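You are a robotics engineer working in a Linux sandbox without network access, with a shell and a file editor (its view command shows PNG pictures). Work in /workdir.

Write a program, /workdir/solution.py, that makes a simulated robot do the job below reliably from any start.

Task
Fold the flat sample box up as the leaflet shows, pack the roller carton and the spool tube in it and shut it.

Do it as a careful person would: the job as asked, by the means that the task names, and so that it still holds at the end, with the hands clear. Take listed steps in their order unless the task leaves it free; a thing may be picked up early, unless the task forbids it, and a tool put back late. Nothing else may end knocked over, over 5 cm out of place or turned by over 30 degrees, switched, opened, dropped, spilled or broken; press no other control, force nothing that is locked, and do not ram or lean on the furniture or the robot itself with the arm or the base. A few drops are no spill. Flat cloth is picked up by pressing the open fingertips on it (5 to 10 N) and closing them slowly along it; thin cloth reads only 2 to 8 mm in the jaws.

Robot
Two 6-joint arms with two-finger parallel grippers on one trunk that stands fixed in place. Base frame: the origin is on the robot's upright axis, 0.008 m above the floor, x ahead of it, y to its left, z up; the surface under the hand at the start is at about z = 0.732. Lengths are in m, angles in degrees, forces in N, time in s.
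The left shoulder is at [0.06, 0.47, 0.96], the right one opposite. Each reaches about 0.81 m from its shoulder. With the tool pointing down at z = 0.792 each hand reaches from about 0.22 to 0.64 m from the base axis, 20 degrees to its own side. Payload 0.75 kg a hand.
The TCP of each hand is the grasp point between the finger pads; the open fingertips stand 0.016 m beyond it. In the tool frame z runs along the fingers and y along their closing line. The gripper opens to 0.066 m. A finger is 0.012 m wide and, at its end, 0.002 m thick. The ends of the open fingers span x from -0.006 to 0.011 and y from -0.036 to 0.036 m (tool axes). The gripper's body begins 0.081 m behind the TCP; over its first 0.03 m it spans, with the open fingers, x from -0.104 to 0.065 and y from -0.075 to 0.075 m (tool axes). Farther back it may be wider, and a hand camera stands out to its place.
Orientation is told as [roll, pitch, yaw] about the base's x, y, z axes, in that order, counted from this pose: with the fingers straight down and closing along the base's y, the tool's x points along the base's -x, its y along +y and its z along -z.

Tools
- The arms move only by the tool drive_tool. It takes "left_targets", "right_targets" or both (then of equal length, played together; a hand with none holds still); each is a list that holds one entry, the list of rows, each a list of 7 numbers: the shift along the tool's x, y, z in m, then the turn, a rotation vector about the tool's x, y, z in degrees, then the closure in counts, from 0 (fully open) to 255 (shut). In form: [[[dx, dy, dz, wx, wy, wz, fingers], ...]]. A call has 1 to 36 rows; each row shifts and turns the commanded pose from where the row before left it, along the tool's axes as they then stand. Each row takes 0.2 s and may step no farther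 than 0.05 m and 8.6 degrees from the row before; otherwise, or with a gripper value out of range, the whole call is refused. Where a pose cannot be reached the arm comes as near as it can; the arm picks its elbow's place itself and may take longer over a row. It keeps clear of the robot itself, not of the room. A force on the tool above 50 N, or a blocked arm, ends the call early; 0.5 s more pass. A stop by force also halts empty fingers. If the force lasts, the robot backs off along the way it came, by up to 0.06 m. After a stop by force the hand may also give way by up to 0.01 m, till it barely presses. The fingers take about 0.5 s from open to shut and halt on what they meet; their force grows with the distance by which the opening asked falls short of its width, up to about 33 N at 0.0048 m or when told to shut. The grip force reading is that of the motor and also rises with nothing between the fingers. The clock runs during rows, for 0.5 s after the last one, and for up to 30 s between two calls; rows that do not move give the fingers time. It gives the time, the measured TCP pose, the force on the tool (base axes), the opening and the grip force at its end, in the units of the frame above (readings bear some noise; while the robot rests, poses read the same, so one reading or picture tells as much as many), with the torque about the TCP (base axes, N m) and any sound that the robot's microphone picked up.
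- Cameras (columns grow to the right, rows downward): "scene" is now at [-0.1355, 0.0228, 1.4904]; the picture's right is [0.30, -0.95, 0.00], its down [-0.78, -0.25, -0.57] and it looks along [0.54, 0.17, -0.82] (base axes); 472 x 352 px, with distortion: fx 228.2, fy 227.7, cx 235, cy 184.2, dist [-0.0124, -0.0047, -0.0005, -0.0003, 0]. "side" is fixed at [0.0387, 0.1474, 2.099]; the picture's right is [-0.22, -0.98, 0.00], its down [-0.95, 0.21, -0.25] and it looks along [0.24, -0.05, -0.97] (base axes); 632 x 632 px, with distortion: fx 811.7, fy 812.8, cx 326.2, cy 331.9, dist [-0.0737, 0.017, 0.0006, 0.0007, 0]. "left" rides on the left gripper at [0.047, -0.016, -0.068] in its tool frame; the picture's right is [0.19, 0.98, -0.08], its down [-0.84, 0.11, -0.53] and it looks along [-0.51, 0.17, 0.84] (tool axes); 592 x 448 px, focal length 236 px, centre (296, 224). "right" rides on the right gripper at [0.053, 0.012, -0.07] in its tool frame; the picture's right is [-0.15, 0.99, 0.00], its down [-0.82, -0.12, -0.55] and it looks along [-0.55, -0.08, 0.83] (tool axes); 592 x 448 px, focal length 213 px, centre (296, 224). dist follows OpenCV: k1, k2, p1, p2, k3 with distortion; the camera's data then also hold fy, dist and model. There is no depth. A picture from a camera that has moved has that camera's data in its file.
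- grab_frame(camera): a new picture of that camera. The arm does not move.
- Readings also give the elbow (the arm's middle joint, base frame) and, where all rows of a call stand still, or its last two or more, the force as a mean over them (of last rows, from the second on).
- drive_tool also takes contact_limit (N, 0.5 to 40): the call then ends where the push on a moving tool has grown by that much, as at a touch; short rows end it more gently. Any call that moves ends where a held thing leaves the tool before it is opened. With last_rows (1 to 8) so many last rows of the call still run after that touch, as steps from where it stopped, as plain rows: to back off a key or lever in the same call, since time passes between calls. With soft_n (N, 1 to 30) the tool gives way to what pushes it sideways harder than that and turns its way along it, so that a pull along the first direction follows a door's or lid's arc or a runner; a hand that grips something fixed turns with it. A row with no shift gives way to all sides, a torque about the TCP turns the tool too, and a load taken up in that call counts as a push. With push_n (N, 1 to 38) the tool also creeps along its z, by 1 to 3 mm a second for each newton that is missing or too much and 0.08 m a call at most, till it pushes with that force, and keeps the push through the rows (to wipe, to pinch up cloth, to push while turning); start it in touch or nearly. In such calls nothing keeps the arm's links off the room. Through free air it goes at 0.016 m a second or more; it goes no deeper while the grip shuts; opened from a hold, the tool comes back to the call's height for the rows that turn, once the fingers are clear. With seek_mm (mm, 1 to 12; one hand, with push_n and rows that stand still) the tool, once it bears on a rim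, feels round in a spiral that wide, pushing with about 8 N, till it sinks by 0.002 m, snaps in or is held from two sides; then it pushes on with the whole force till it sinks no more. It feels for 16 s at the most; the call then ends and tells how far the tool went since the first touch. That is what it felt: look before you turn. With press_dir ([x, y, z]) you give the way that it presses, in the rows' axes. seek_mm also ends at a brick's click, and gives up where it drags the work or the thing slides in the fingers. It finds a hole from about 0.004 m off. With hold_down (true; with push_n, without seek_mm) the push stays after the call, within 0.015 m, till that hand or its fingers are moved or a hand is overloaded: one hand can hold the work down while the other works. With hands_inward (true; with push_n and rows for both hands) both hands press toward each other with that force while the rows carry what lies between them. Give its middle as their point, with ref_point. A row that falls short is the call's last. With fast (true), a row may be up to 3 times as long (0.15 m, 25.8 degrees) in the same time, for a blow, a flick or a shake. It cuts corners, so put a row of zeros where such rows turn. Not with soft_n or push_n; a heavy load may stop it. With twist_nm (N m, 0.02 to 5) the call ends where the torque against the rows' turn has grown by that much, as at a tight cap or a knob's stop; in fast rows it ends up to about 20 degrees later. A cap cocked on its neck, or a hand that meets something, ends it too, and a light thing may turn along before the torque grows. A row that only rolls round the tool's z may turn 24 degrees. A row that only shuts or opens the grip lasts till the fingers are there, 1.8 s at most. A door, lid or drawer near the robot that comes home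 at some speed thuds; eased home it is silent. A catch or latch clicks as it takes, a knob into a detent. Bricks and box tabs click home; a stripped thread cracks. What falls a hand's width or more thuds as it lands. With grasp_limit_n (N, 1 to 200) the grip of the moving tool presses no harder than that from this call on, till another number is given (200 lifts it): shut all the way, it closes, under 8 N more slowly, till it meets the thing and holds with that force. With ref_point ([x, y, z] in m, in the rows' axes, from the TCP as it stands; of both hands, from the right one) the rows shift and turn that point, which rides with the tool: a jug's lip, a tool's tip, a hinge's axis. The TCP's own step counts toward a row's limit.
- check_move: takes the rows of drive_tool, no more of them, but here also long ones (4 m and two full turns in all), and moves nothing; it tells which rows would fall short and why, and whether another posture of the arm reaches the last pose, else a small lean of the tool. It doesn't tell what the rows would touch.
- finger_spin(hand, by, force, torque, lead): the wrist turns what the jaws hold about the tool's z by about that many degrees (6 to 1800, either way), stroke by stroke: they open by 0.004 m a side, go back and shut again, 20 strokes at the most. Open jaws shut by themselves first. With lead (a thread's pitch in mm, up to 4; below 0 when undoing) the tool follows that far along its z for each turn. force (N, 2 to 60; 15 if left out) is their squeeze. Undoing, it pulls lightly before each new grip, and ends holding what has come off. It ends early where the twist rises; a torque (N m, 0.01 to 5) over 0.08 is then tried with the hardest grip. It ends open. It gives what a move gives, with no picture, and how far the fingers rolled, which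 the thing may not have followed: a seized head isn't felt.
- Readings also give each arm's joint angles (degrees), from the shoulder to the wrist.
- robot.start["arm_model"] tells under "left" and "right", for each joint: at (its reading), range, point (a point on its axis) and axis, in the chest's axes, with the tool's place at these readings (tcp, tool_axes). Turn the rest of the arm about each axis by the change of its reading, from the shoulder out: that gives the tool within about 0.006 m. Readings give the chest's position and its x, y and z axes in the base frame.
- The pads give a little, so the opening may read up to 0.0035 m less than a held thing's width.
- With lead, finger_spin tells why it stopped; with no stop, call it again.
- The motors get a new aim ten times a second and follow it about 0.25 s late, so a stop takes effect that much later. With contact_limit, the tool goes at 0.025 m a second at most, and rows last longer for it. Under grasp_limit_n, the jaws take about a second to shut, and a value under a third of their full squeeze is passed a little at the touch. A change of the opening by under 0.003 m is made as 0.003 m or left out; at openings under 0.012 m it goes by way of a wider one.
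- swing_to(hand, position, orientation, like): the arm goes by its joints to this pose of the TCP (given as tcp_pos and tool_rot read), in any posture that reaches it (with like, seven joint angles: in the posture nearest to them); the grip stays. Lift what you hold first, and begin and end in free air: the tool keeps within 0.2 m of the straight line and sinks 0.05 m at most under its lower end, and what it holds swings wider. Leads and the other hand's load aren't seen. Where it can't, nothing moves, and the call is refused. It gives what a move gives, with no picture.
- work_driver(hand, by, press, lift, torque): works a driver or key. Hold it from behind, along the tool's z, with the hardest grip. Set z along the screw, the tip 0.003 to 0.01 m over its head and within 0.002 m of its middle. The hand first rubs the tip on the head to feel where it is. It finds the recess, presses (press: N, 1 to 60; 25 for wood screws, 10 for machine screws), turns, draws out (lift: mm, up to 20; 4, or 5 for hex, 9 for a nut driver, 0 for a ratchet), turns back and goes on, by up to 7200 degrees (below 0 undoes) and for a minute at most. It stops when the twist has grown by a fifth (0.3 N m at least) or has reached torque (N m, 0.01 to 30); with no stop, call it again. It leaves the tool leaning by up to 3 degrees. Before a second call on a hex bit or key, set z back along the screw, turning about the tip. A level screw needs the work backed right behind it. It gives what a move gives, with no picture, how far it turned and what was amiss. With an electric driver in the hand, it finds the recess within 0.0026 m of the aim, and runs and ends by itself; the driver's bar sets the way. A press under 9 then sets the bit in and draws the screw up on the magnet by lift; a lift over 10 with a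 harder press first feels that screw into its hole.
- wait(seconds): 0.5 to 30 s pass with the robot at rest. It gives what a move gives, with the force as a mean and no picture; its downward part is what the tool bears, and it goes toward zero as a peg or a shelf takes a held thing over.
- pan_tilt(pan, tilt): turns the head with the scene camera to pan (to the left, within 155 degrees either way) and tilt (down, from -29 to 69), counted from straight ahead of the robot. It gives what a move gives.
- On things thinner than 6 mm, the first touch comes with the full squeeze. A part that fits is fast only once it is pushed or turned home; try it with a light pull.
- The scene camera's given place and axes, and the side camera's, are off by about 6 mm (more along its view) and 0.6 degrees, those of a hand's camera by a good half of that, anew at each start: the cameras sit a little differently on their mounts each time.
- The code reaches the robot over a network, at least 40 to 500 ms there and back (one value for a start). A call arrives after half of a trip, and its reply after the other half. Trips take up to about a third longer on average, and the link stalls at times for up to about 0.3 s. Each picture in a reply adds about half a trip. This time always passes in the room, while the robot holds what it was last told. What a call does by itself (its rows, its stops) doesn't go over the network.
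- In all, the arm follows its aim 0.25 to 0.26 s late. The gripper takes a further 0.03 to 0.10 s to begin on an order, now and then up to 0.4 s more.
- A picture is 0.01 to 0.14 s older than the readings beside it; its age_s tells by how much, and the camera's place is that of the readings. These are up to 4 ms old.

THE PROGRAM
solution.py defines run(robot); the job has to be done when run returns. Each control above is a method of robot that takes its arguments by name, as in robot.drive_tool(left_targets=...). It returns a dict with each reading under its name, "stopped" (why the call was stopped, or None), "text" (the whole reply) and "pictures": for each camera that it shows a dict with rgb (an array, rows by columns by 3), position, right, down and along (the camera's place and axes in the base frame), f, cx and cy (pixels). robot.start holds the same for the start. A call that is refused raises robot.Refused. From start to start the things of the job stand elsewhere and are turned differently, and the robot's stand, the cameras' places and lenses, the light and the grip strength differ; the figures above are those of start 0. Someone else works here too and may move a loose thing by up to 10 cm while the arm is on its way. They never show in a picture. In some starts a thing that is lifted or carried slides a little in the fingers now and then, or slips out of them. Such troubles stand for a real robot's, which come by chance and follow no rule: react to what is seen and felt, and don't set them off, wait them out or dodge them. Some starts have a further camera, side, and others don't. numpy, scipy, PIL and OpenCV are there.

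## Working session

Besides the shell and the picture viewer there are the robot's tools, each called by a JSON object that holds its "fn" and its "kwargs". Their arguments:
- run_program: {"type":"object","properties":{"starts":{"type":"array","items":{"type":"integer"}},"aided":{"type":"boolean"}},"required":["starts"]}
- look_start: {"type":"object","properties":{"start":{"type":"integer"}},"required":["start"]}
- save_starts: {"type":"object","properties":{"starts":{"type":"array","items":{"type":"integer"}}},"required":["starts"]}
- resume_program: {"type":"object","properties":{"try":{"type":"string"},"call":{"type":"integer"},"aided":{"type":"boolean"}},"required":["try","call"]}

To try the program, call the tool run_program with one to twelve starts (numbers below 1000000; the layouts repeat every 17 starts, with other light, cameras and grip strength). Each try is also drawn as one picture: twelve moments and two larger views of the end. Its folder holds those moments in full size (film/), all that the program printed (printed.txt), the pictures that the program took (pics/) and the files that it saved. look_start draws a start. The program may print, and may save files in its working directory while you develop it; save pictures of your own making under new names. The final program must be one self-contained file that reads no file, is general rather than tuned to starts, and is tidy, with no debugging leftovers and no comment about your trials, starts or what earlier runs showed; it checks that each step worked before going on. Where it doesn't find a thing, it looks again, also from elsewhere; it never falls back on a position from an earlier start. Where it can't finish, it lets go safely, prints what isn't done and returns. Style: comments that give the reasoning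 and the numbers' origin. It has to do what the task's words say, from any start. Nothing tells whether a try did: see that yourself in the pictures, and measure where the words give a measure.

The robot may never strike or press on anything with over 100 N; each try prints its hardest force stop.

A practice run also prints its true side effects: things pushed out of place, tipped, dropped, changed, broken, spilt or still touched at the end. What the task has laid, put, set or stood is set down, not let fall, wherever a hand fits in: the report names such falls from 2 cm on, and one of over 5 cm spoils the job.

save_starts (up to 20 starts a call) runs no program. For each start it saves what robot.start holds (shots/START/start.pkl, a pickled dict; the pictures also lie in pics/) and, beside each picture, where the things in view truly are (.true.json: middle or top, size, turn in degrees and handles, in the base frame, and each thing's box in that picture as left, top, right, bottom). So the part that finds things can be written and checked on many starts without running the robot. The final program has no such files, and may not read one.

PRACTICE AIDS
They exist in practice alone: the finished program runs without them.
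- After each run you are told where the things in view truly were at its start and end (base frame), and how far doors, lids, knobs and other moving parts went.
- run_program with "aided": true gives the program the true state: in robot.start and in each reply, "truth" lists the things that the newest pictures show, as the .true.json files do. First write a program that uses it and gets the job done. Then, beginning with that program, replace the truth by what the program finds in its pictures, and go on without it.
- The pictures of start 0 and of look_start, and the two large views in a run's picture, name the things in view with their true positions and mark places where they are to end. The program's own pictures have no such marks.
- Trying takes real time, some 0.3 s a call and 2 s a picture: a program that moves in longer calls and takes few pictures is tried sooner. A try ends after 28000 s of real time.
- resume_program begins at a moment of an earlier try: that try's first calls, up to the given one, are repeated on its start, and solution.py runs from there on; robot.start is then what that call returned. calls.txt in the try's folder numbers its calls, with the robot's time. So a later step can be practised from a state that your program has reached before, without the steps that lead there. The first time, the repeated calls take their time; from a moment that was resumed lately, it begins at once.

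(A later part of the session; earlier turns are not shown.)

View /workdir/v/leaf.png

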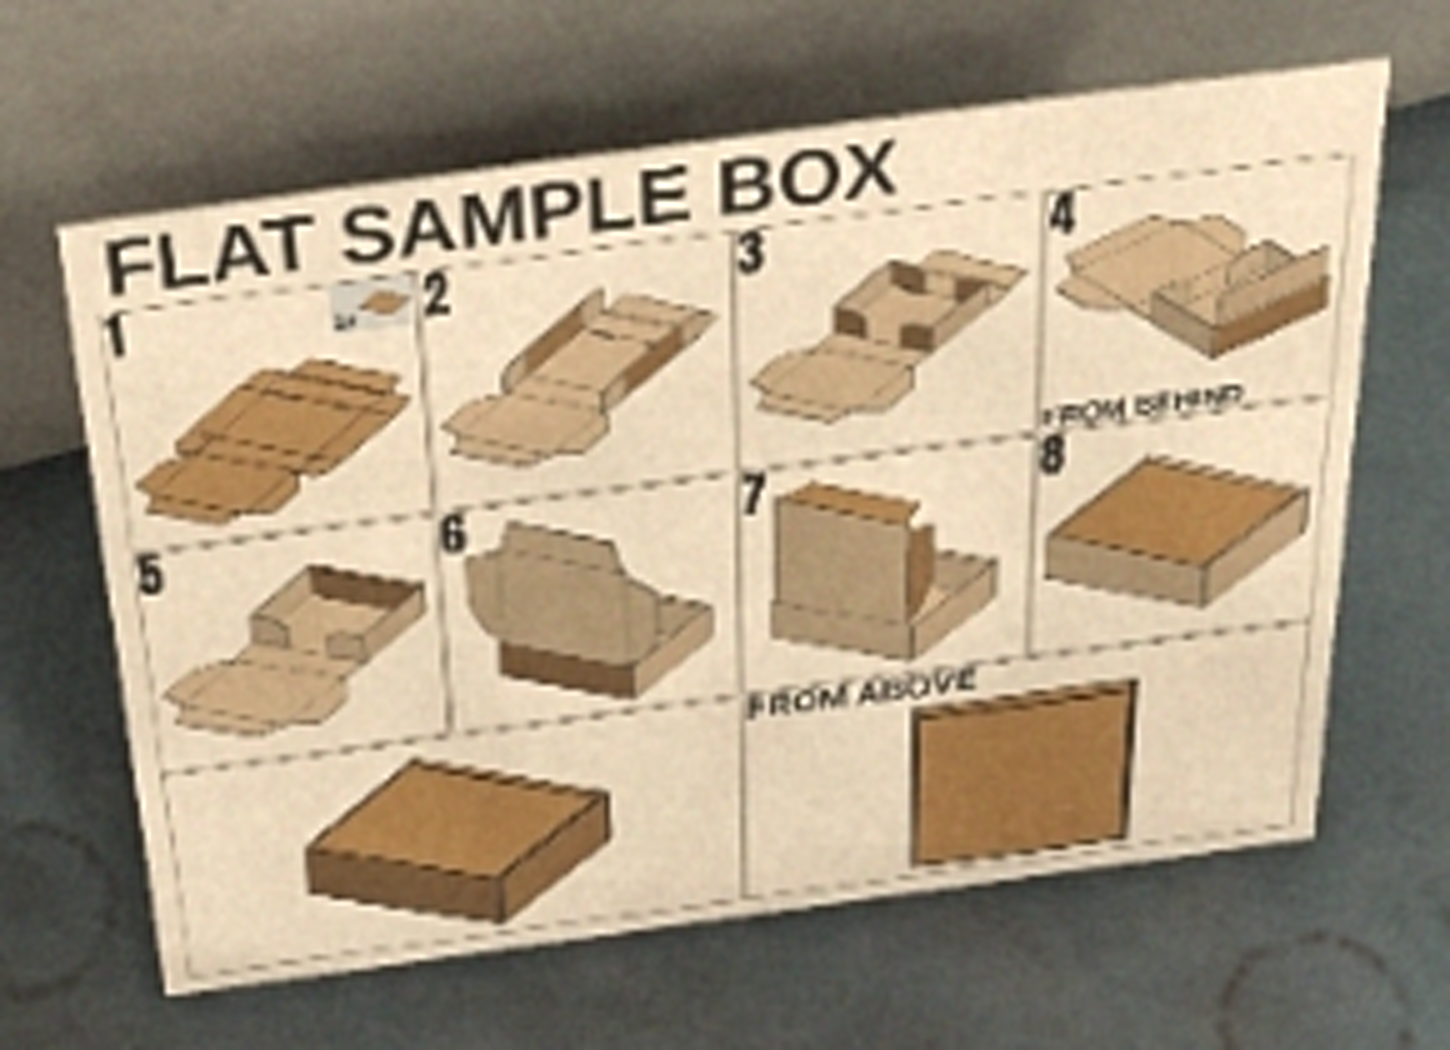

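View /workdir/v/scenes.png

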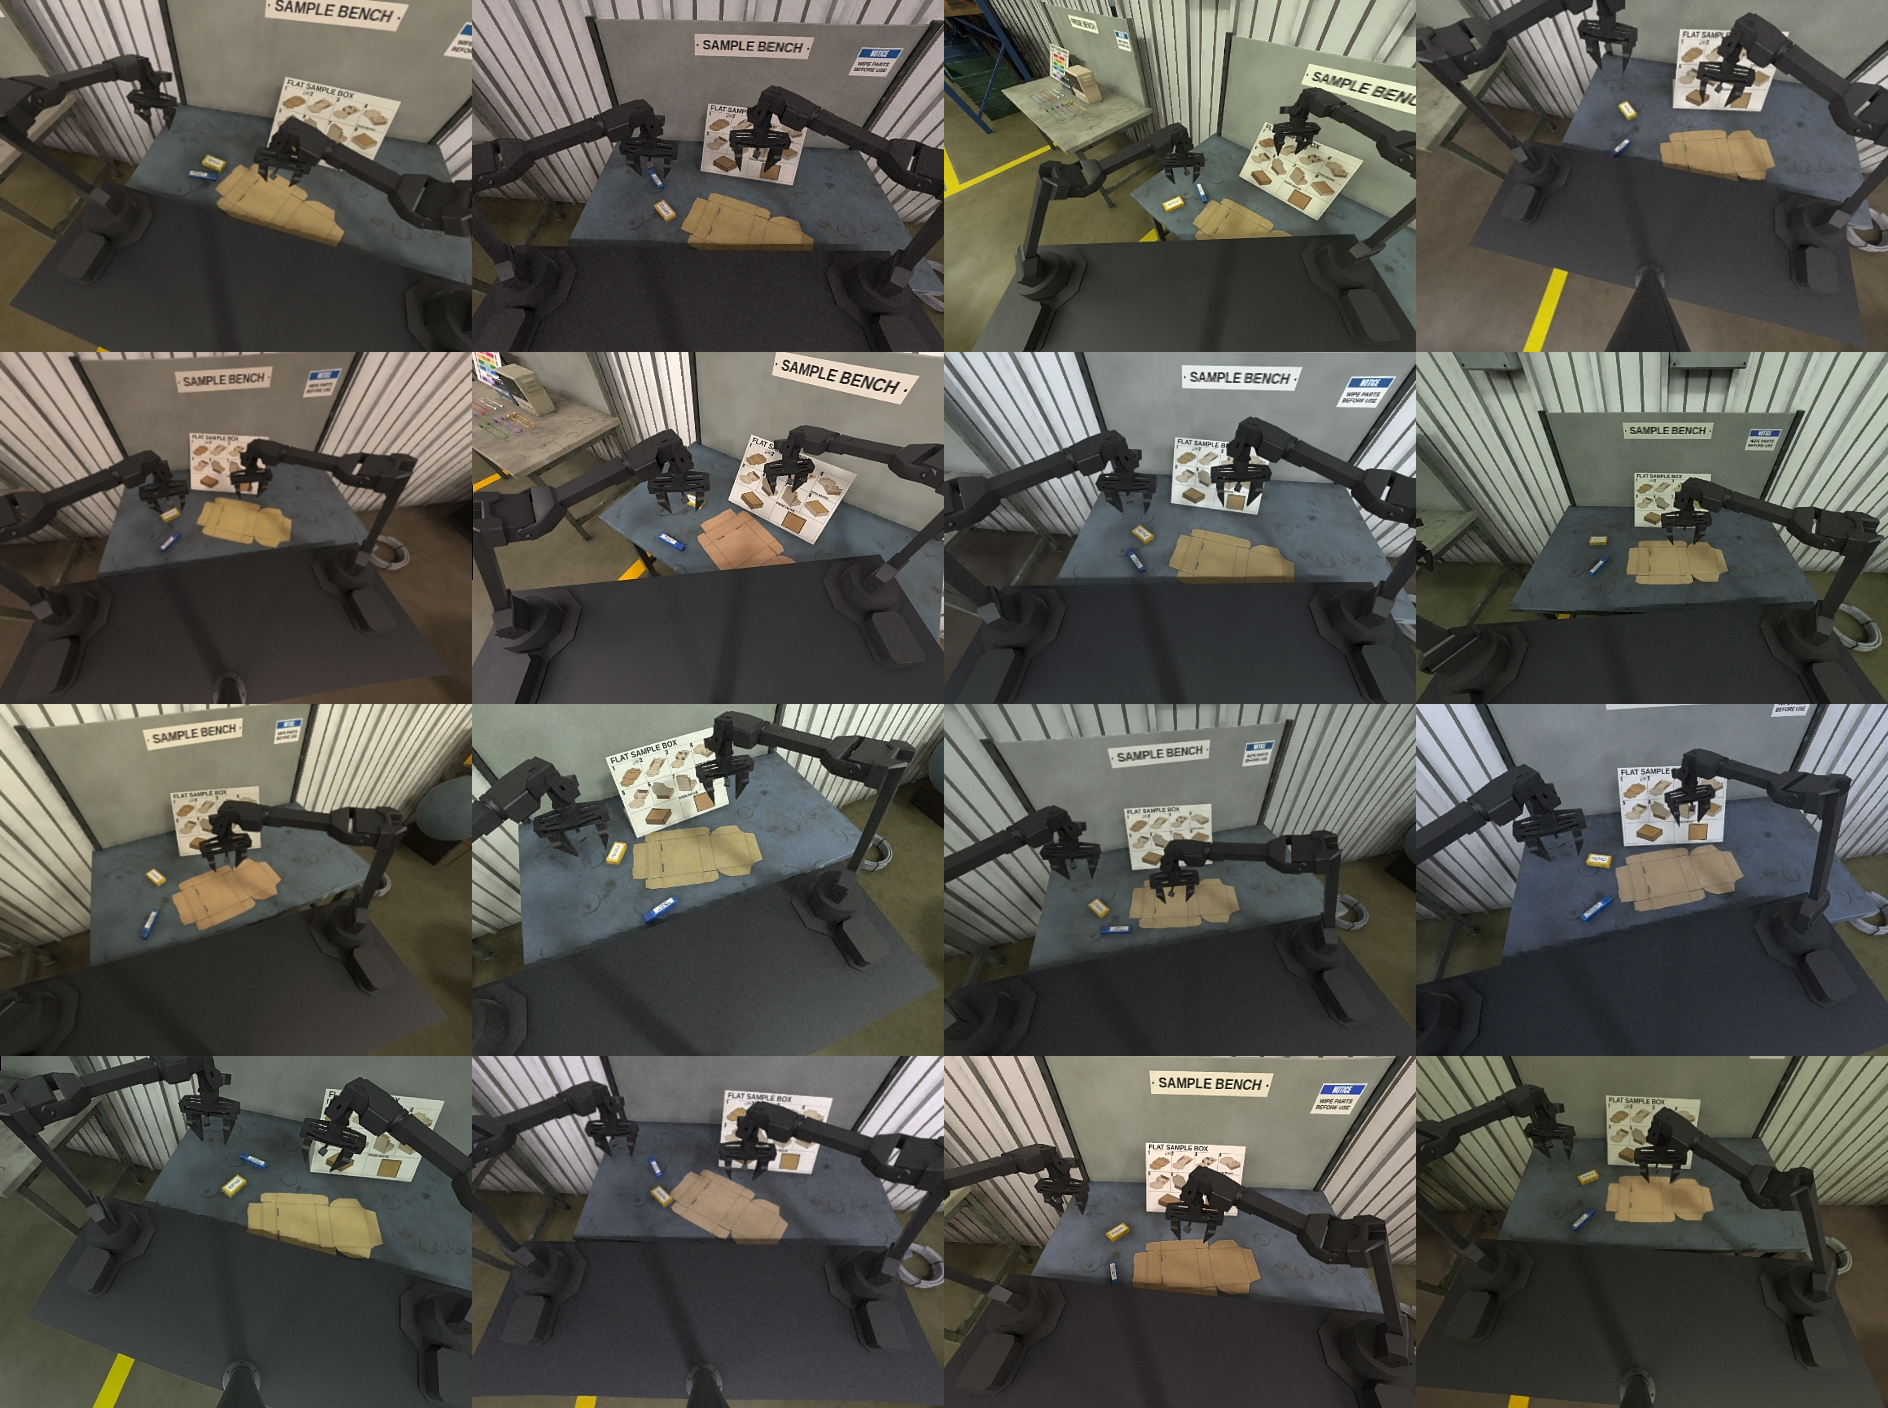

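```bash
cd /workdir; cat > util.py <<'E'
import pickle,json,glob,sys
import numpy as np, cv2
def truth(i):
    th={}
    for f in glob.glob(f'shots/{i}/pics/*.true.json'):
        for t in json.load(open(f))['things']:
            t.pop('box',None); th[t['name']]=t
    return th
def start(i): return pickle.load(open(f'shots/{i}/start.pkl','rb'))
def project(p,P):
    P=np.asarray(P,float); d=P-np.asarray(p['position'])
    z=d@np.asarray(p['along']); x=d@np.asarray(p['right'])/z; y=d@np.asarray(p['down'])/z
    if 'dist' in p:
        k1,k2,p1,p2,k3=p['dist']; r2=x*x+y*y; k=1+k1*r2+k2*r2*r2+k3*r2**3
        x,y=x*k+2*p1*x*y+p2*(r2+2*x*x), y*k+p1*(r2+2*y*y)+2*p2*x*y
    return np.stack([p['f']*x+p['cx'],p.get('fy',p['f'])*y+p['cy']],-1)
E
cat > t1.py <<'E'
from util import *
import collections
acc=collections.defaultdict(list)
for i in range(17):
    th=truth(i)
    b=th['flat sample box']; c=np.array(b['centre'])
    d=np.array(th['flat sample box wall top']['centre'])-np.array(th['flat sample box lid']['centre']); d[2]=0; d/=np.linalg.norm(d)
    u=np.array([d[1],-d[0],0])
    for n,t in th.items():
        if n.startswith('flat'):
            for k in ['centre','pivot','top']:
                if k in t: q=np.array(t[k])-c; acc[n[16:],k].append([q@u,q@d,q[2]])
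            for h in t.get('handles',[]): q=np.array(h)-c; acc[n[16:],'h'].append([q@u,q@d,q[2]])
    if 'leaflet' in th: print(th['leaflet'], (np.array(th['leaflet'].get('centre'))-c)@u,(np.array(th['leaflet'].get('centre'))-c)@d)
    print(i,[t['now'] for t in th.values() if 'now' in t])
    s=start(i); print({k:(p['rgb'].shape[:2],p['f']) for k,p in s['pictures'].items()}, s['pictures']['side']['position'])
for k in sorted(acc): print(k,np.round(np.mean(acc[k],0)*1000,1),np.round(np.std(acc[k],0)*1000,1))
E
python3 t1.py
python3 -c "
import cv2,numpy as np
ims=[cv2.resize(cv2.imread(f'shots/{i}/pics/000_side.png'),(480,480)) for i in range(1,13)]
cv2.imwrite('v/sides.png',np.vstack([np.hstack(ims[r*4:r*4+4]) for r in range(3)]))
"; python3 -c "import mujoco" ; python3 -c "import scipy,cv2,numpy;print(scipy.__version__,cv2.__version__,numpy.__version__)"; python3 -c "import matplotlib"; which gcc g++ cc
```

```text
0 [-0.0, 0.0, 0.0, 0.0, 0.0, 0.0, -0.0, 0.0, -0.0, -0.0, 0.0, -0.0]
{'scene': ((352, 472), 228.2), 'right': ((448, 592), 212.6), 'left': ((448, 592), 236.5), 'side': ((632, 632), 811.7)} [0.0387 0.1474 2.099 ]
1 [0.0, -0.0, -0.0, -0.0, 0.0, -0.0, 0.0, 0.0, -0.0, 0.0, 0.0, 0.0]
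{'scene': ((352, 472), 223.6), 'right': ((448, 592), 251.2), 'left': ((448, 592), 266.9), 'side': ((632, 632), 803.6)} [-0.0579  0.1856  2.0812]
{'name': 'leaflet', 'centre': [0.506, -0.478, 0.867], 'size': [0.42, 0.193, 0.265], 'yaw': -134.0, 'tilt': 0, 'foot_top_z': [0.734, 0.999]} 0.3779524597382605 -0.07919556918034353
2 [0.0, -0.0, -0.0, -0.0, -0.0, 0.0, 0.0, 0.0, 0.0, -0.0, 0.0]
{'scene': ((352, 472), 189.0), 'right': ((448, 592), 266.1), 'left': ((448, 592), 235.7), 'side': ((632, 632), 502.4)} [ 0.0962 -0.0784  1.7689]
3 [0.0, -0.0, -0.0, -0.0, -0.0, 0.0, 0.0, 0.0, -0.0, 0.0, 0.0, 0.0]
{'scene': ((352, 472), 193.3), 'right': ((448, 592), 218.9), 'left': ((448, 592), 250.7), 'side': ((632, 632), 760.8)} [ 0.057  -0.4075  2.0997]
4 [0.0, -0.0, 0.0, 0.0, 0.0, 0.0, -0.0, -0.0, 0.0, 0.0, -0.0, 0.0]
{'scene': ((352, 472), 181.9), 'right': ((448, 592), 264.3), 'left': ((448, 592), 248.0), 'side': ((632, 632), 541.1)} [0.2678 0.2383 1.7423]
{'name': 'leaflet', 'centre': [0.507, -0.358, 0.866], 'size': [0.42, 0.193, 0.265], 'yaw': -133.0, 'tilt': 0, 'foot_top_z': [0.733, 0.998]} 0.2639750937092649 0.05447155130143432
5 [0.0, 0.0, -0.0, -0.0, 0.0, -0.0, -0.0, -0.0, 0.0, 0.0, 0.0]
{'scene': ((352, 472), 219.9), 'right': ((448, 592), 252.7), 'left': ((448, 592), 236.4), 'side': ((632, 632), 554.4)} [0.2828 0.1831 1.7415]
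6 [-0.0, 0.0, 0.0, -0.0, 0.0, 0.0, -0.0, -0.0, 0.0, -0.0, 0.0, 0.0]
{'scene': ((352, 472), 212.4), 'right': ((448, 592), 214.1), 'left': ((448, 592), 217.0), 'side': ((632, 632), 561.7)} [ 0.0751 -0.116   1.7608]
7 [0.0, 0.0, 0.0, -0.0, -0.0, 0.0, -0.0, -0.0, 0.0, 0.0, 0.0, 0.0]
{'scene': ((352, 472), 194.7), 'right': ((448, 592), 246.0), 'left': ((448, 592), 253.5), 'side': ((632, 632), 761.6)} [0.1263 0.3476 1.8844]
8 [0.0, 0.0, -0.0, -0.0, -0.0, -0.0, 0.0, 0.0, 0.0, 0.0, 0.0, -0.0]
{'scene': ((352, 472), 210.9), 'right': ((448, 592), 257.5), 'left': ((448, 592), 253.9), 'side': ((632, 632), 787.8)} [-0.0488  0.218   2.2492]
9 [0.0, -0.0, 0.0, 0.0, 0.0, 0.0, 0.0, -0.0, 0.0, 0.0, 0.0, -0.0]
{'scene': ((352, 472), 254.0), 'right': ((448, 592), 226.1), 'left': ((448, 592), 248.6), 'side': ((632, 632), 670.7)} [ 0.0192 -0.1188  1.7402]
10 [0.0, 0.0, -0.0, -0.0, 0.0, -0.0, -0.0, 0.0, 0.0, 0.0, 0.0, -0.0]
{'scene': ((352, 472), 205.5), 'right': ((448, 592), 261.0), 'left': ((448, 592), 229.8), 'side': ((632, 632), 598.2)} [ 0.2095 -0.0055  1.7399]
1.16.1 4.12.0 2.3.5Traceback (most recent call last):
  File "/workdir/t1.py", line 7, in <module>
    d=np.array(th['flat sample box wall top']['centre'])-np.array(th['flat sample box lid']['centre']); d[2]=0; d/=np.linalg.norm(d)
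               ~~^^^^^^^^^^^^^^^^^^^^^^^^^^^^
KeyError: 'flat sample box wall top'
Traceback (most recent call last):
  File "<string>", line 1, in <module>
    import matplotlib
ModuleNotFoundError: No module named 'matplotlib'
which: no gcc in (/usr/local/sbin:/usr/local/bin:/usr/sbin:/usr/bin:/sbin:/bin)
which: no g++ in (/usr/local/sbin:/usr/local/bin:/usr/sbin:/usr/bin:/sbin:/bin)
which: no cc in (/usr/local/sbin:/usr/local/bin:/usr/sbin:/usr/bin:/sbin:/bin)
```

View /workdir/v/sides.png

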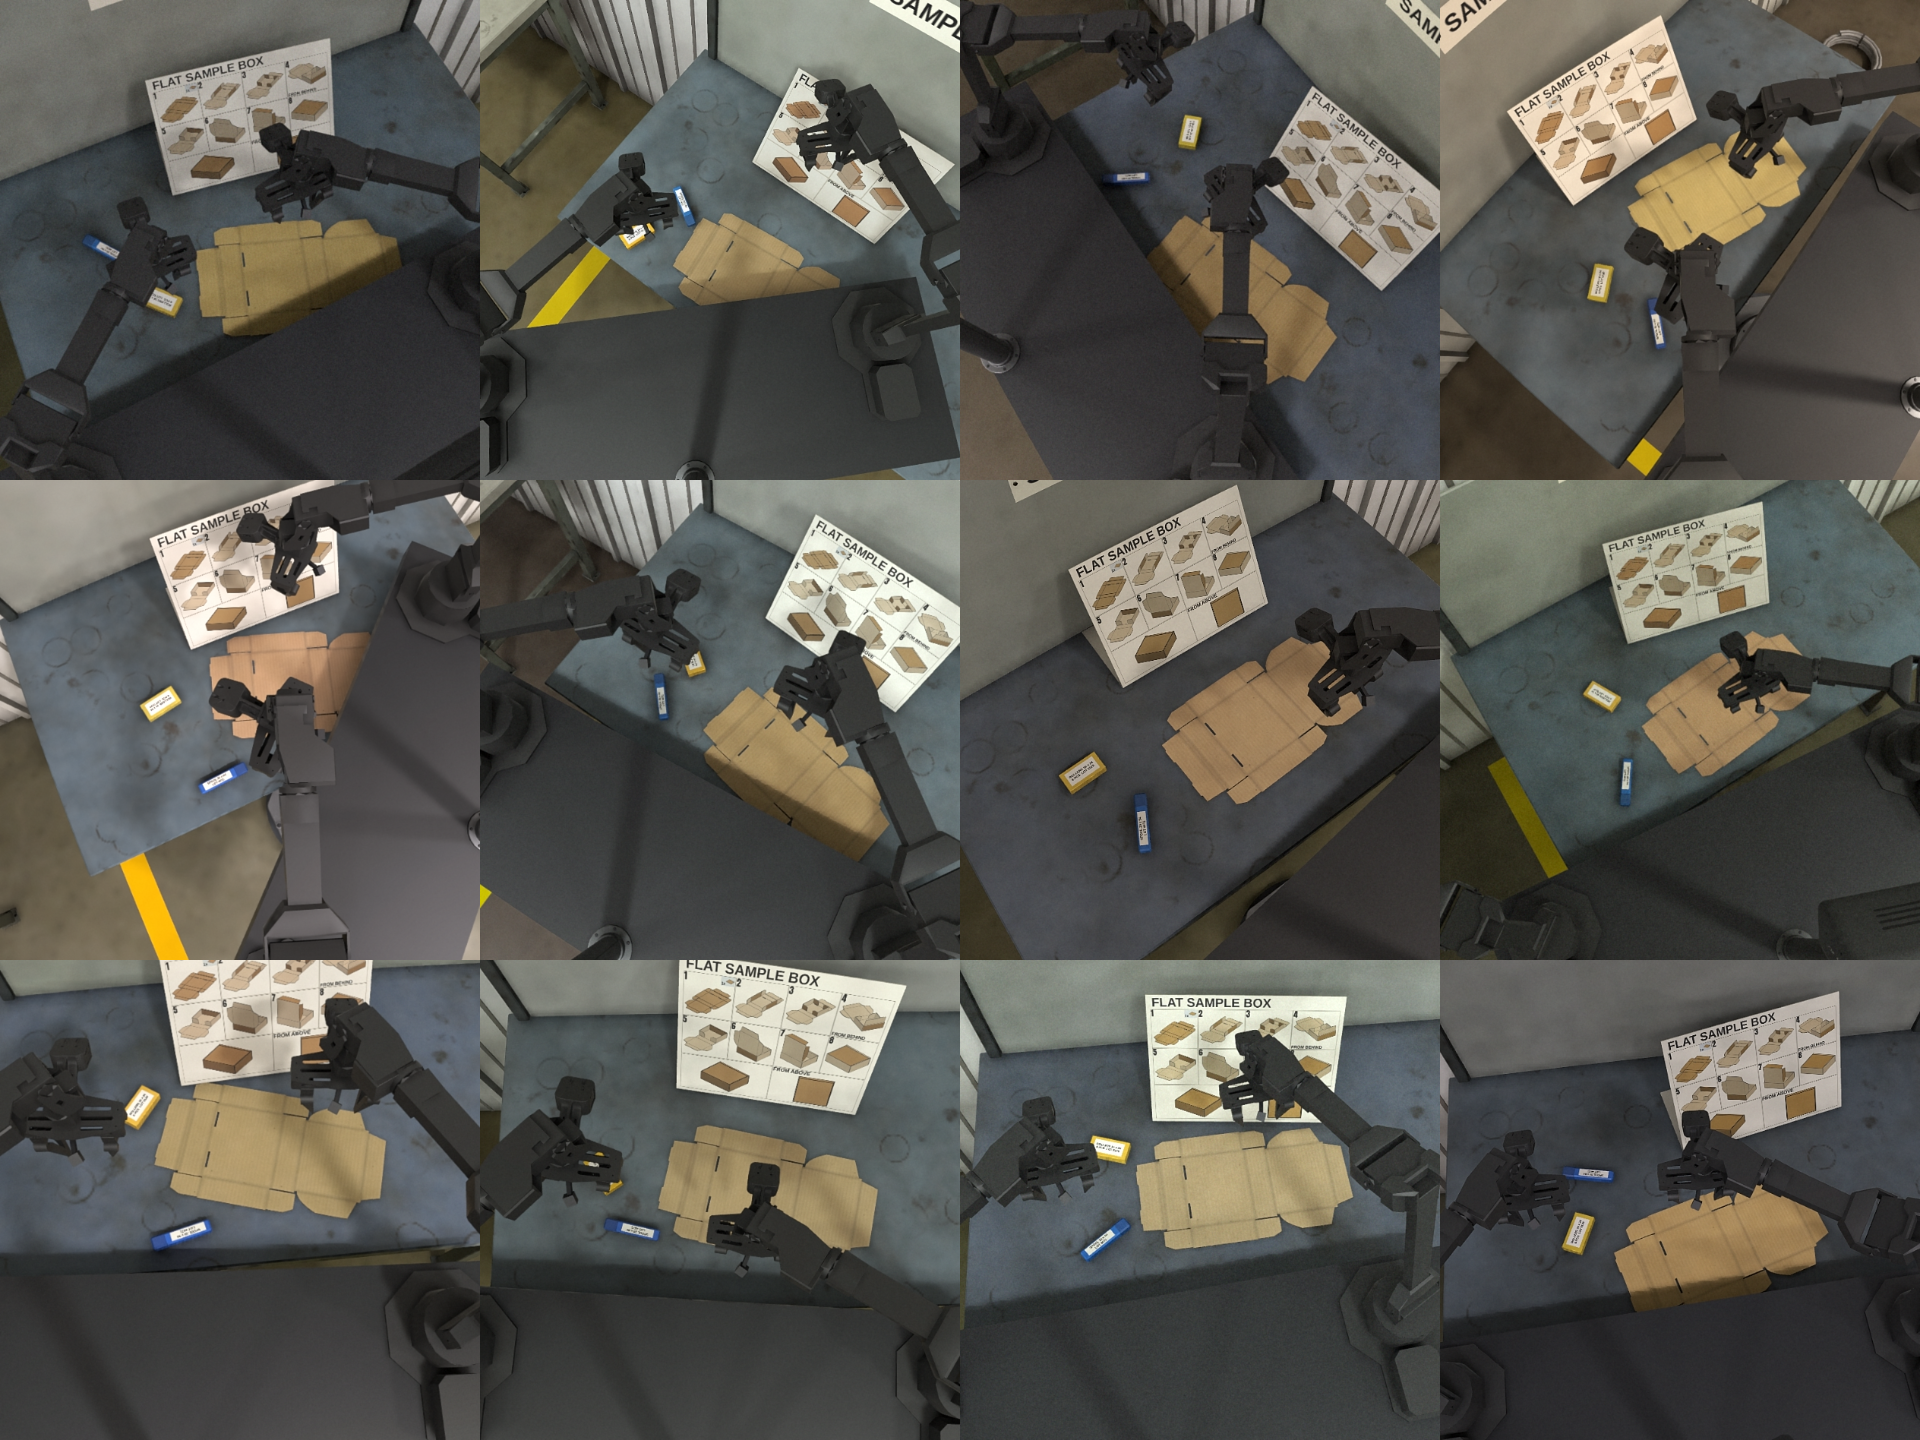

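```bash
cd /workdir; python3 -c "import mujoco; print(mujoco.__version__)"; cat > t1.py <<'E'
from util import *
import collections
acc=collections.defaultdict(list)
for i in range(17):
    th=truth(i)
    b=th['flat sample box']; c=np.array(b['centre'])
    a=np.radians(b['yaw']-180); u=np.array([np.cos(a),np.sin(a),0]); d=np.array([-u[1],u[0],0])
    for n,t in th.items():
        if n.startswith('flat'):
            for k in ['centre','pivot','top']:
                if k in t: q=np.array(t[k])-c; acc[n[16:],k].append([q@u,q@d,q[2]])
            for h in t.get('handles',[]): q=np.array(h)-c; acc[n[16:],'h'].append([q@u,q@d,q[2]])
    s=start(i)
    if i in (7,9,11,15):
        p=s['pictures']['side']
        Y,X=np.meshgrid(np.arange(0.22,-0.34,-0.0003),np.arange(0.16,-0.16,-0.0003))
        P=c+X[...,None]*u+Y[...,None]*d+[0,0,0.0015]
        uv=project(p,P).astype(np.float32)
        im=cv2.remap(p['rgb'][...,::-1],uv[...,0],uv[...,1],cv2.INTER_CUBIC)
        cv2.imwrite(f'v/rect{i}.png',im)
for k in sorted(acc): print(k,len(acc[k]),np.round(np.mean(acc[k],0)*1000,1),np.round(np.std(acc[k],0)*1000,1))
E
python3 t1.py
```

```text
3.10.0
('', 'centre') 17 [0. 0. 0.] [0. 0. 0.]
('back wall', 'centre') 17 [ -0.2 -98.4   0. ] [0.6 0.4 0. ]
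('back wall', 'pivot') 17 [ -0.2 -74.1   0. ] [0.6 0.4 0. ]
('front wall', 'centre') 16 [-0.1 98.4  0. ] [0.7 0.4 0. ]
('front wall', 'pivot') 16 [ 0.  74.1  0. ] [0.5 0.4 0. ]
('inner wall', 'centre') 14 [-1.000e-01  1.526e+02  0.000e+00] [0.8 0.4 0. ]
('inner wall', 'h') 14 [-1.000e-01  1.682e+02  0.000e+00] [0.9 0.4 0. ]
('inner wall', 'pivot') 14 [-1.000e-01  1.288e+02  0.000e+00] [0.8 0.4 0. ]
('inside', 'top') 17 [-0.1 -1.7  1.5] [0.5 0.4 0.5]
('left back ear', 'centre') 17 [110.4 -97.7   0. ] [0.6 0.7 0. ]
('left back ear', 'h') 17 [ 100.7 -118.4    0. ] [0.6 0.6 0. ]
('left back ear', 'pivot') 17 [111.2 -70.7   0. ] [0.4 0.7 0. ]
('left front ear', 'centre') 13 [110.6  99.9   0. ] [0.8 0.6 0. ]
('left front ear', 'h') 13 [100.9 122.6   0. ] [0.9 0.6 0. ]
('left front ear', 'pivot') 13 [111.4  70.7   0. ] [0.5 0.6 0. ]
('left lid wing', 'centre') 11 [  99.8 -194.3    0. ] [1.1 0.6 0. ]
('left lid wing', 'h') 11 [ 113.6 -205.4    0. ] [0.9 0.7 0. ]
('left lid wing', 'pivot') 11 [  81.5 -191.2    0. ] [1.  0.5 0. ]
('left side', 'centre') 17 [ 1.106e+02 -1.000e-01  0.000e+00] [0.4 0.7 0. ]
('left side', 'pivot') 17 [86.4 -0.   0. ] [0.3 0.6 0. ]
('lid', 'centre') 17 [  -0.2 -191.2    0. ] [1.  0.4 0. ]
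('lid', 'pivot') 17 [  -0.2 -122.2    0. ] [0.6 0.3 0. ]
('lid flap', 'centre') 5 [  -0.7 -279.6    0. ] [1.  0.4 0. ]
('lid flap', 'h') 5 [  -0.8 -292.1    0. ] [0.9 0.5 0. ]
('lid flap', 'pivot') 5 [  -0.5 -259.7    0. ] [1.1 0.6 0. ]
('right back ear', 'centre') 15 [-110.5  -97.8    0. ] [0.6 0.8 0. ]
('right back ear', 'h') 15 [-106.3 -118.2    0. ] [0.6 0.9 0. ]
('right back ear', 'pivot') 15 [-111.4  -70.5    0. ] [0.6 0.8 0. ]
('right front ear', 'centre') 15 [-110.6  100.     0. ] [0.7 0.8 0. ]
('right front ear', 'h') 15 [-106.3  122.8    0. ] [0.8 0.8 0. ]
('right front ear', 'pivot') 15 [-111.4   70.7    0. ] [0.4 0.7 0. ]
('right lid wing', 'centre') 12 [-100.3 -194.5    0. ] [0.9 0.6 0. ]
('right lid wing', 'h') 12 [-114.  -205.5    0. ] [1.  0.7 0. ]
('right lid wing', 'pivot') 12 [ -82.  -191.5    0. ] [0.9 0.5 0. ]
('right side', 'centre') 17 [-110.7    0.     0. ] [0.5 0.7 0. ]
('right side', 'pivot') 17 [-86.6  -0.    0. ] [0.4 0.7 0. ]
('wall top', 'centre') 15 [-1.000e-01  1.255e+02  0.000e+00] [0.9 0.4 0. ]
('wall top', 'pivot') 15 [ -0.  122.1   0. ] [0.8 0.3 0. ]
```

View /workdir/v/rect11.png

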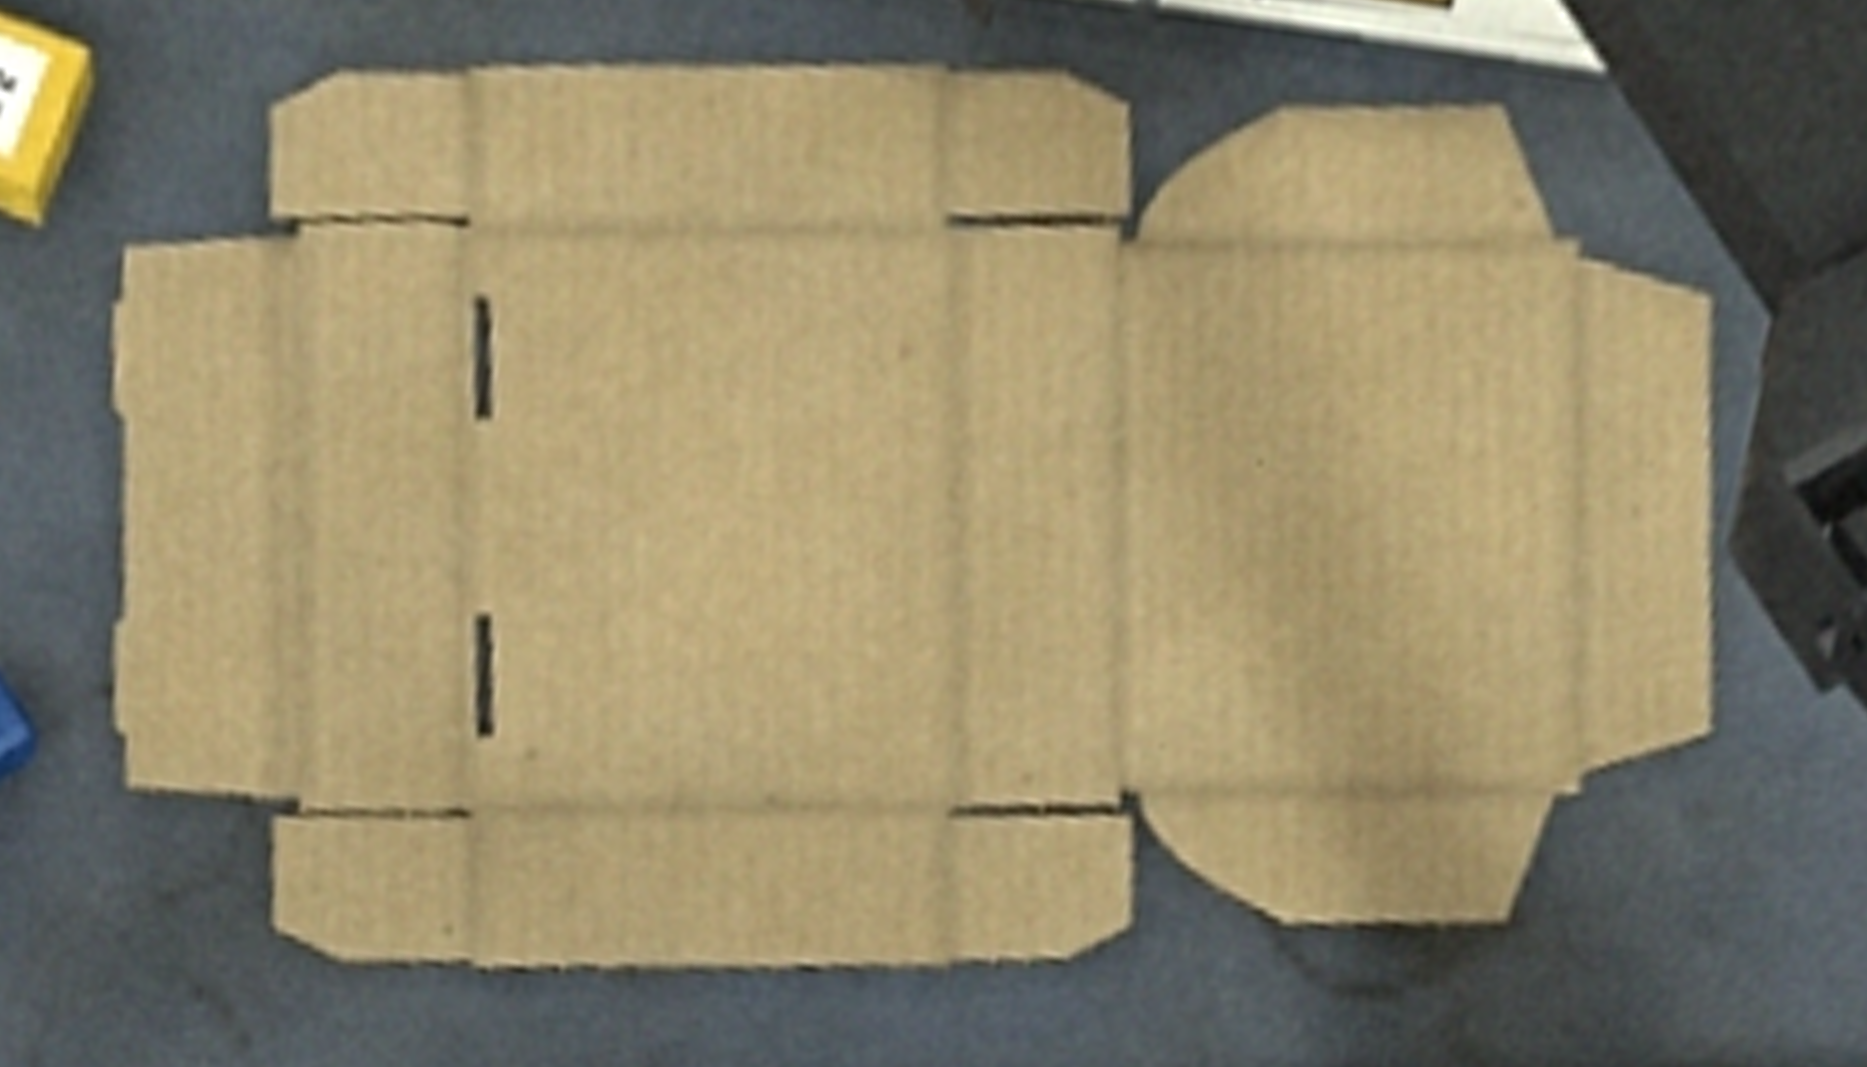

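```bash
cd /workdir
mkdir -p dev; cat > dev/base.py <<'E'
import math, pickle, time
import numpy as np
import cv2
from scipy.spatial.transform import Rotation as Rot

DOWN = np.diag([-1.0, 1.0, -1.0])
def rot(v): return Rot.from_rotvec(v).as_matrix()
def rotvec(R): return Rot.from_matrix(R).as_rotvec()
def rpy(r): return Rot.from_euler('xyz', r, degrees=True).as_matrix() @ DOWN
def unit(v): v = np.asarray(v, float); return v / np.linalg.norm(v)

class Rig:
    def __init__(s, robot):
        s.robot = robot; s.last = robot.start; s.log = []
        s.cmd = {h: s.read(h) for h in ('left', 'right')}
        s.grip = {'left': 0, 'right': 0}
    def read(s, h): return np.array(s.last[h + '_tcp_pos']), rpy(s.last[h + '_tool_rot'])
    def rec(s, tag, r):
        s.log.append((tag, {h: (s.cmd[h][0].copy(), s.cmd[h][1].copy()) for h in s.cmd}, r))
    def go(s, tag='', step=0.03, turn=8.0, hold=0, **kw):
        goals = {h: kw.pop(h) for h in ('left', 'right') if h in kw}
        n = 1
        for h, (p, R, g) in goals.items():
            p0, R0 = s.cmd[h]
            n = max(n, math.ceil(np.linalg.norm(np.array(p) - p0) / step), math.ceil(np.degrees(np.linalg.norm(rotvec(R0.T @ R))) / turn))
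        for h, (p, R, g) in goals.items():
            p0, R0 = s.cmd[h]; w = rotvec(R0.T @ R) / n; rows = []
            for i in range(n):
                Ri = R0 @ rot(w * i)
                rows.append([*map(float, Ri.T @ (np.array(p) - p0) / n), *map(float, np.degrees(w)), g])
            rows += [[0, 0, 0, 0, 0, 0, g]] * hold
            kw[h + '_targets'] = [rows]; s.cmd[h] = (np.array(p, float), R); s.grip[h] = g
        s.last = s.robot.drive_tool(**kw); s.rec(tag, s.last)
        for h in goals:
            p, R = s.read(h)
            print(tag, h, 't', s.last['t'], 'err', np.round((p - s.cmd[h][0]) * 1000, 1), np.round(np.degrees(rotvec(R @ s.cmd[h][1].T)), 1), 'F', s.last[h + '_force'], s.last['stopped'], list(s.last.get('pictures', {})))
        return s.last
    def pic(s, cam, tag='pic'):
        r = s.robot.grab_frame(camera=cam); s.rec(tag, r); return r
    def save(s): pickle.dump(s.log, open('log.pkl', 'wb'))
E
cat > dev/e1.py <<'E'
def run(robot):
    g = Rig(robot)
    try:
        r = g.go('a', left=([0.36, 0.30, 0.98], rpy([0, 0, 0]), 0), right=([0.36, -0.05, 0.95], rpy([0, 0, 0]), 0))
        print(r['text']); print([k for k in r])
        r = g.pic('right'); print(r['text']); print([k for k in r])
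        r = robot.wait(seconds=1); print(r['text'])
        for i, (p, o) in enumerate([([0.33, -0.05, 0.88], [0, 15, 0]), ([0.38, -0.08, 0.85], [0, 0, 50]), ([0.38, -0.08, 0.80], [0, 0, 90]), ([0.38, -0.05, 0.80], [0, -30, 90]), ([0.38, -0.05, 0.80], [40, 0, 0]), ([0.38, -0.05, 0.85], [20, 0, -60]), ([0.33, -0.05, 0.88], [0, 15, 0])]):
            g.go('r%d' % i, right=(p, rpy(o), 255 if i % 2 else 0), hold=2); g.pic('right')
        g.go('away', right=([0.36, -0.30, 0.95], rpy([0, 0, 0]), 0))
        for i, (p, o) in enumerate([([0.33, 0.05, 0.88], [0, 15, 0]), ([0.36, 0.08, 0.85], [0, 0, -50]), ([0.36, 0.08, 0.80], [0, 0, -90]), ([0.36, 0.05, 0.80], [0, -30, -90]), ([0.36, 0.03, 0.80], [-40, 0, 0]), ([0.36, 0.03, 0.85], [-20, 0, 60]), ([0.33, 0.05, 0.88], [0, 15, 0])]):
            g.go('l%d' % i, left=(p, rpy(o), 255 if i % 2 else 0), hold=2); g.pic('left')
        # the hands look at each other
        g.go('see', left=([0.34, 0.10, 0.87], rpy([0, -45, -90]), 0), right=([0.34, -0.03, 0.83], rpy([0, 0, 0]), 0), hold=2); g.pic('left')
        g.go('see', right=([0.34, -0.03, 0.83], rpy([0, 0, 90]), 0), hold=2); g.pic('left')
        g.go('see', right=([0.34, -0.03, 0.83], rpy([0, 0, 90]), 255), hold=4); g.pic('left'); g.pic('side'); g.pic('scene')
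        print(robot.check_move(right_targets=[[[0.3, 0, 0, 0, 0, 0, 0], [-0.9, 0, 0, 0, 0, 0, 0]]]))
    finally:
        g.save()
E
cat dev/base.py dev/e1.py > solution.py
```

```text
(no output)
```

{"fn": "run_program", "kwargs": {"starts": [16], "aided": true}}

```text
start 16: the program ran to its end; ended at 63 s after 41 calls; force stops 0; side effects: none; picture: runs/002_start16/film.png
truly, at the start (base frame, m): flat sample box middle [0.368, -0.003, 0.751], turned -162.0 degrees; roller carton middle [0.425, 0.213, 0.76], turned 137.0 degrees; flat sample box inside top [0.368, -0.005, 0.753], turned -162.0 degrees; spool tube middle [0.297, 0.218, 0.761], turned -178.0 degrees; flat sample box right side middle [0.262, -0.038, 0.751], turned to 0.0 degrees (shut 90.0, open 0.0); flat sample box right front ear middle [0.232, 0.058, 0.751], turned to -0.0 degrees (shut 90.0, open 0.0); flat sample box right back ear middle [0.292, -0.13, 0.751], turned to 0.0 degrees (shut 90.0, open 0.0); flat sample box front wall middle [0.337, 0.09, 0.751], turned to -0.0 degrees (shut 90.0, open 0.0); flat sample box back wall middle [0.398, -0.097, 0.751], turned to -0.0 degrees (shut 90.0, open 0.0); flat sample box inner wall middle [0.321, 0.142, 0.751], turned to 0.0 degrees (shut 90.0, open 0.0); flat sample box wall top middle [0.329, 0.116, 0.751], turned to -0.0 degrees (shut 90.0, open 0.0); flat sample box left front ear middle [0.442, 0.126, 0.751], turned to -0.0 degrees (shut 90.0, open 0.0); flat sample box left side middle [0.473, 0.031, 0.751], turned to 0.0 degrees (shut 90.0, open 0.0); flat sample box right lid wing middle [0.332, -0.219, 0.751], turned to 0.0 degrees (shut 90.0, open 0.0); flat sample box lid middle [0.426, -0.185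, 0.751], turned to 0.0 degrees (shut 90.0, open 0.0); flat sample box left back ear middle [0.503, -0.062, 0.751], turned to 0.0 degrees (shut 90.0, open 0.0)
truly, at the end (base frame, m): flat sample box middle [0.367, -0.003, 0.751], turned -162.0 degrees; roller carton middle [0.425, 0.213, 0.76], turned 137.0 degrees; flat sample box inside top [0.368, -0.005, 0.753], turned -162.0 degrees; spool tube middle [0.297, 0.218, 0.761], turned -178.0 degrees; flat sample box right side middle [0.262, -0.037, 0.751], turned to 0.0 degrees (shut 90.0, open 0.0); flat sample box back wall middle [0.398, -0.097, 0.751], turned to 0.0 degrees (shut 90.0, open 0.0); flat sample box front wall middle [0.337, 0.09, 0.751], turned to 0.0 degrees (shut 90.0, open 0.0); flat sample box wall top middle [0.329, 0.116, 0.751], turned to 0.0 degrees (shut 90.0, open 0.0); flat sample box inner wall middle [0.32, 0.142, 0.751], turned to 0.0 degrees (shut 90.0, open 0.0); flat sample box right back ear middle [0.292, -0.13, 0.752], turned to 0.0 degrees (shut 90.0, open 0.0); flat sample box left front ear middle [0.442, 0.126, 0.751], turned to 0.0 degrees (shut 90.0, open 0.0); flat sample box left side middle [0.473, 0.031, 0.751], turned to -0.0 degrees (shut 90.0, open 0.0); flat sample box right front ear middle [0.231, 0.058, 0.751], turned to 0.0 degrees (shut 90.0, open 0.0); flat sample box left back ear middle [0.502, -0.062, 0.752], turned to 0.0 degrees (shut 90.0, open 0.0); flat sample box lid middle [0.426, -0.185, 0.751], turned to -0.0 degrees (shut 90.0, open 0.0); flat sample box right lid wing middle [0.332, -0.219, 0.751], turned to 0.0 degrees (shut 90.0, open 0.0)
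truly, parts that move: flat sample box right side turns from 90 (shut) to 0 (open) degrees: 0 at the start, 0 to 0 on the way, 0 at the end; flat sample box right front ear turns from 90 (shut) to 0 (open) degrees: -0 at the start, -0 to -0 on the way, 0 at the end; flat sample box right back ear turns from 90 (shut) to 0 (open) degrees: 0 at the start, 0 to 0 on the way, 0 at the end; flat sample box front wall turns from 90 (shut) to 0 (open) degrees: -0 at the start, -0 to -0 on the way, 0 at the end; flat sample box back wall turns from 90 (shut) to 0 (open) degrees: -0 at the start, -0 to -0 on the way, 0 at the end; flat sample box inner wall turns from 90 (shut) to 0 (open) degrees: 0 at the start, 0 to 0 on the way, 0 at the end; flat sample box wall top turns from 90 (shut) to 0 (open) degrees: -0 at the start, -0 to -0 on the way, 0 at the end; flat sample box left front ear turns from 90 (shut) to 0 (open) degrees: -0 at the start, -0 to -0 on the way, 0 at the end
 sample box right side', 'centre': [0.262, -0.037, 0.751], 'moves': 'turns', 'axis': [-0.31, 0.95, 0.0], 'pivot': [0.285, -0.03, 0.751], 'now': 0.0, 'shut_open': [90.0, 0.0]}, {'name': 'flat sample box back wall', 'centre': [0.398, -0.097, 0.751], 'moves': 'turns', 'axis': [-0.95, -0.31, 0.0], 'pivot': [0.39, -0.074, 0.751], 'now': 0.0, 'shut_open': [90.0, 0.0]}, {'name': 'flat sample box front wall', 'centre': [0.337, 0.09, 0.751], 'moves': 'turns', 'axis': [0.95, 0.31, 0.0], 'pivot': [0.345, 0.067, 0.751], 'now': 0.0, 'shut_open': [90.0, 0.0]}, {'name': 'flat sample box wall top', 'centre': [0.329, 0.116, 0.751], 'moves': 'turns', 'axis': [0.95, 0.31, 0.0], 'pivot': [0.33, 0.113, 0.751], 'now': 0.0, 'shut_open': [90.0, 0.0]}, {'name': 'flat sample box inner wall', 'centre': [0.32, 0.142, 0.751],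 'handles': [[0.316, 0.157, 0.751]], 'moves': 'turns', 'axis': [0.95, 0.31, 0.0], 'pivot': [0.328, 0.119, 0.751], 'now': 0.0, 'shut_open': [90.0, 0.0]}, {'name': 'flat sample box right back ear', 'centre': [0.292, -0.13, 0.752], 'handles': [[0.303, -0.149, 0.752]], 'moves': 'turns', 'axis': [-0.95, -0.31, 0.0], 'pivot': [0.283, -0.105, 0.751], 'now': 0.0, 'shut_open': [90.0, 0.0]}, {'name': 'flat sample box left front ear', 'centre': [0.442, 0.126, 0.751], 'handles': [[0.426, 0.144, 0.751]], 'moves': 'turns', 'axis': [0.95, 0.31, 0.0], 'pivot': [0.451, 0.098, 0.751], 'now': 0.0, 'shut_open': [90.0, 0.0]}, {'name': 'flat sample box left side', 'centre': [0.473, 0.031, 0.751], 'moves': 'turns', 'axis': [0.31, -0.95, 0.0], 'pivot': [0.45, 0.023, 0.751], 'now': -0.0, 'shut_open': [90.0, 0.0]}, {'name': 'flat sample box right front ear', 'centre': [0.231, 0.058, 0.751], 'handles': [[0.229, 0.081, 0.751]], 'moves': 'turns', 'axis': [0.95, 0.31, 0.0], 'pivot': [0.24, 0.03, 0.751], 'now': 0.0, 'shut_open': [90.0, 0.0]}, {'name': 'flat sample box left back ear', 'centre': [0.502, -0.062, 0.752], 'handles': [[0.5, -0.085, 0.752]], 'moves': 'turns', 'axis': [-0.95, -0.31, 0.0], 'pivot': [0.495, -0.037, 0.751], 'now': 0.0, 'shut_open': [90.0, 0.0]}, {'name': 'flat sample box lid', 'centre': [0.426, -0.185, 0.751], 'moves': 'turns', 'axis': [-0.95, -0.31, 0.0], 'pivot': [0.405, -0.12, 0.752], 'now': -0.0, 'shut_open': [90.0, 0.0]}, {'name': 'flat sample box right lid wing', 'centre': [0.332, -0.219, 0.751], 'handles': [[0.322, -0.234, 0.751]], 'moves': 'turns', 'axis': [-0.31, 0.95, 0.0], 'pivot': [0.348, -0.211, 0.751], 'now': 0.0, 'shut_open': [90.0, 0.0]}], 'pictures': {}}
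```

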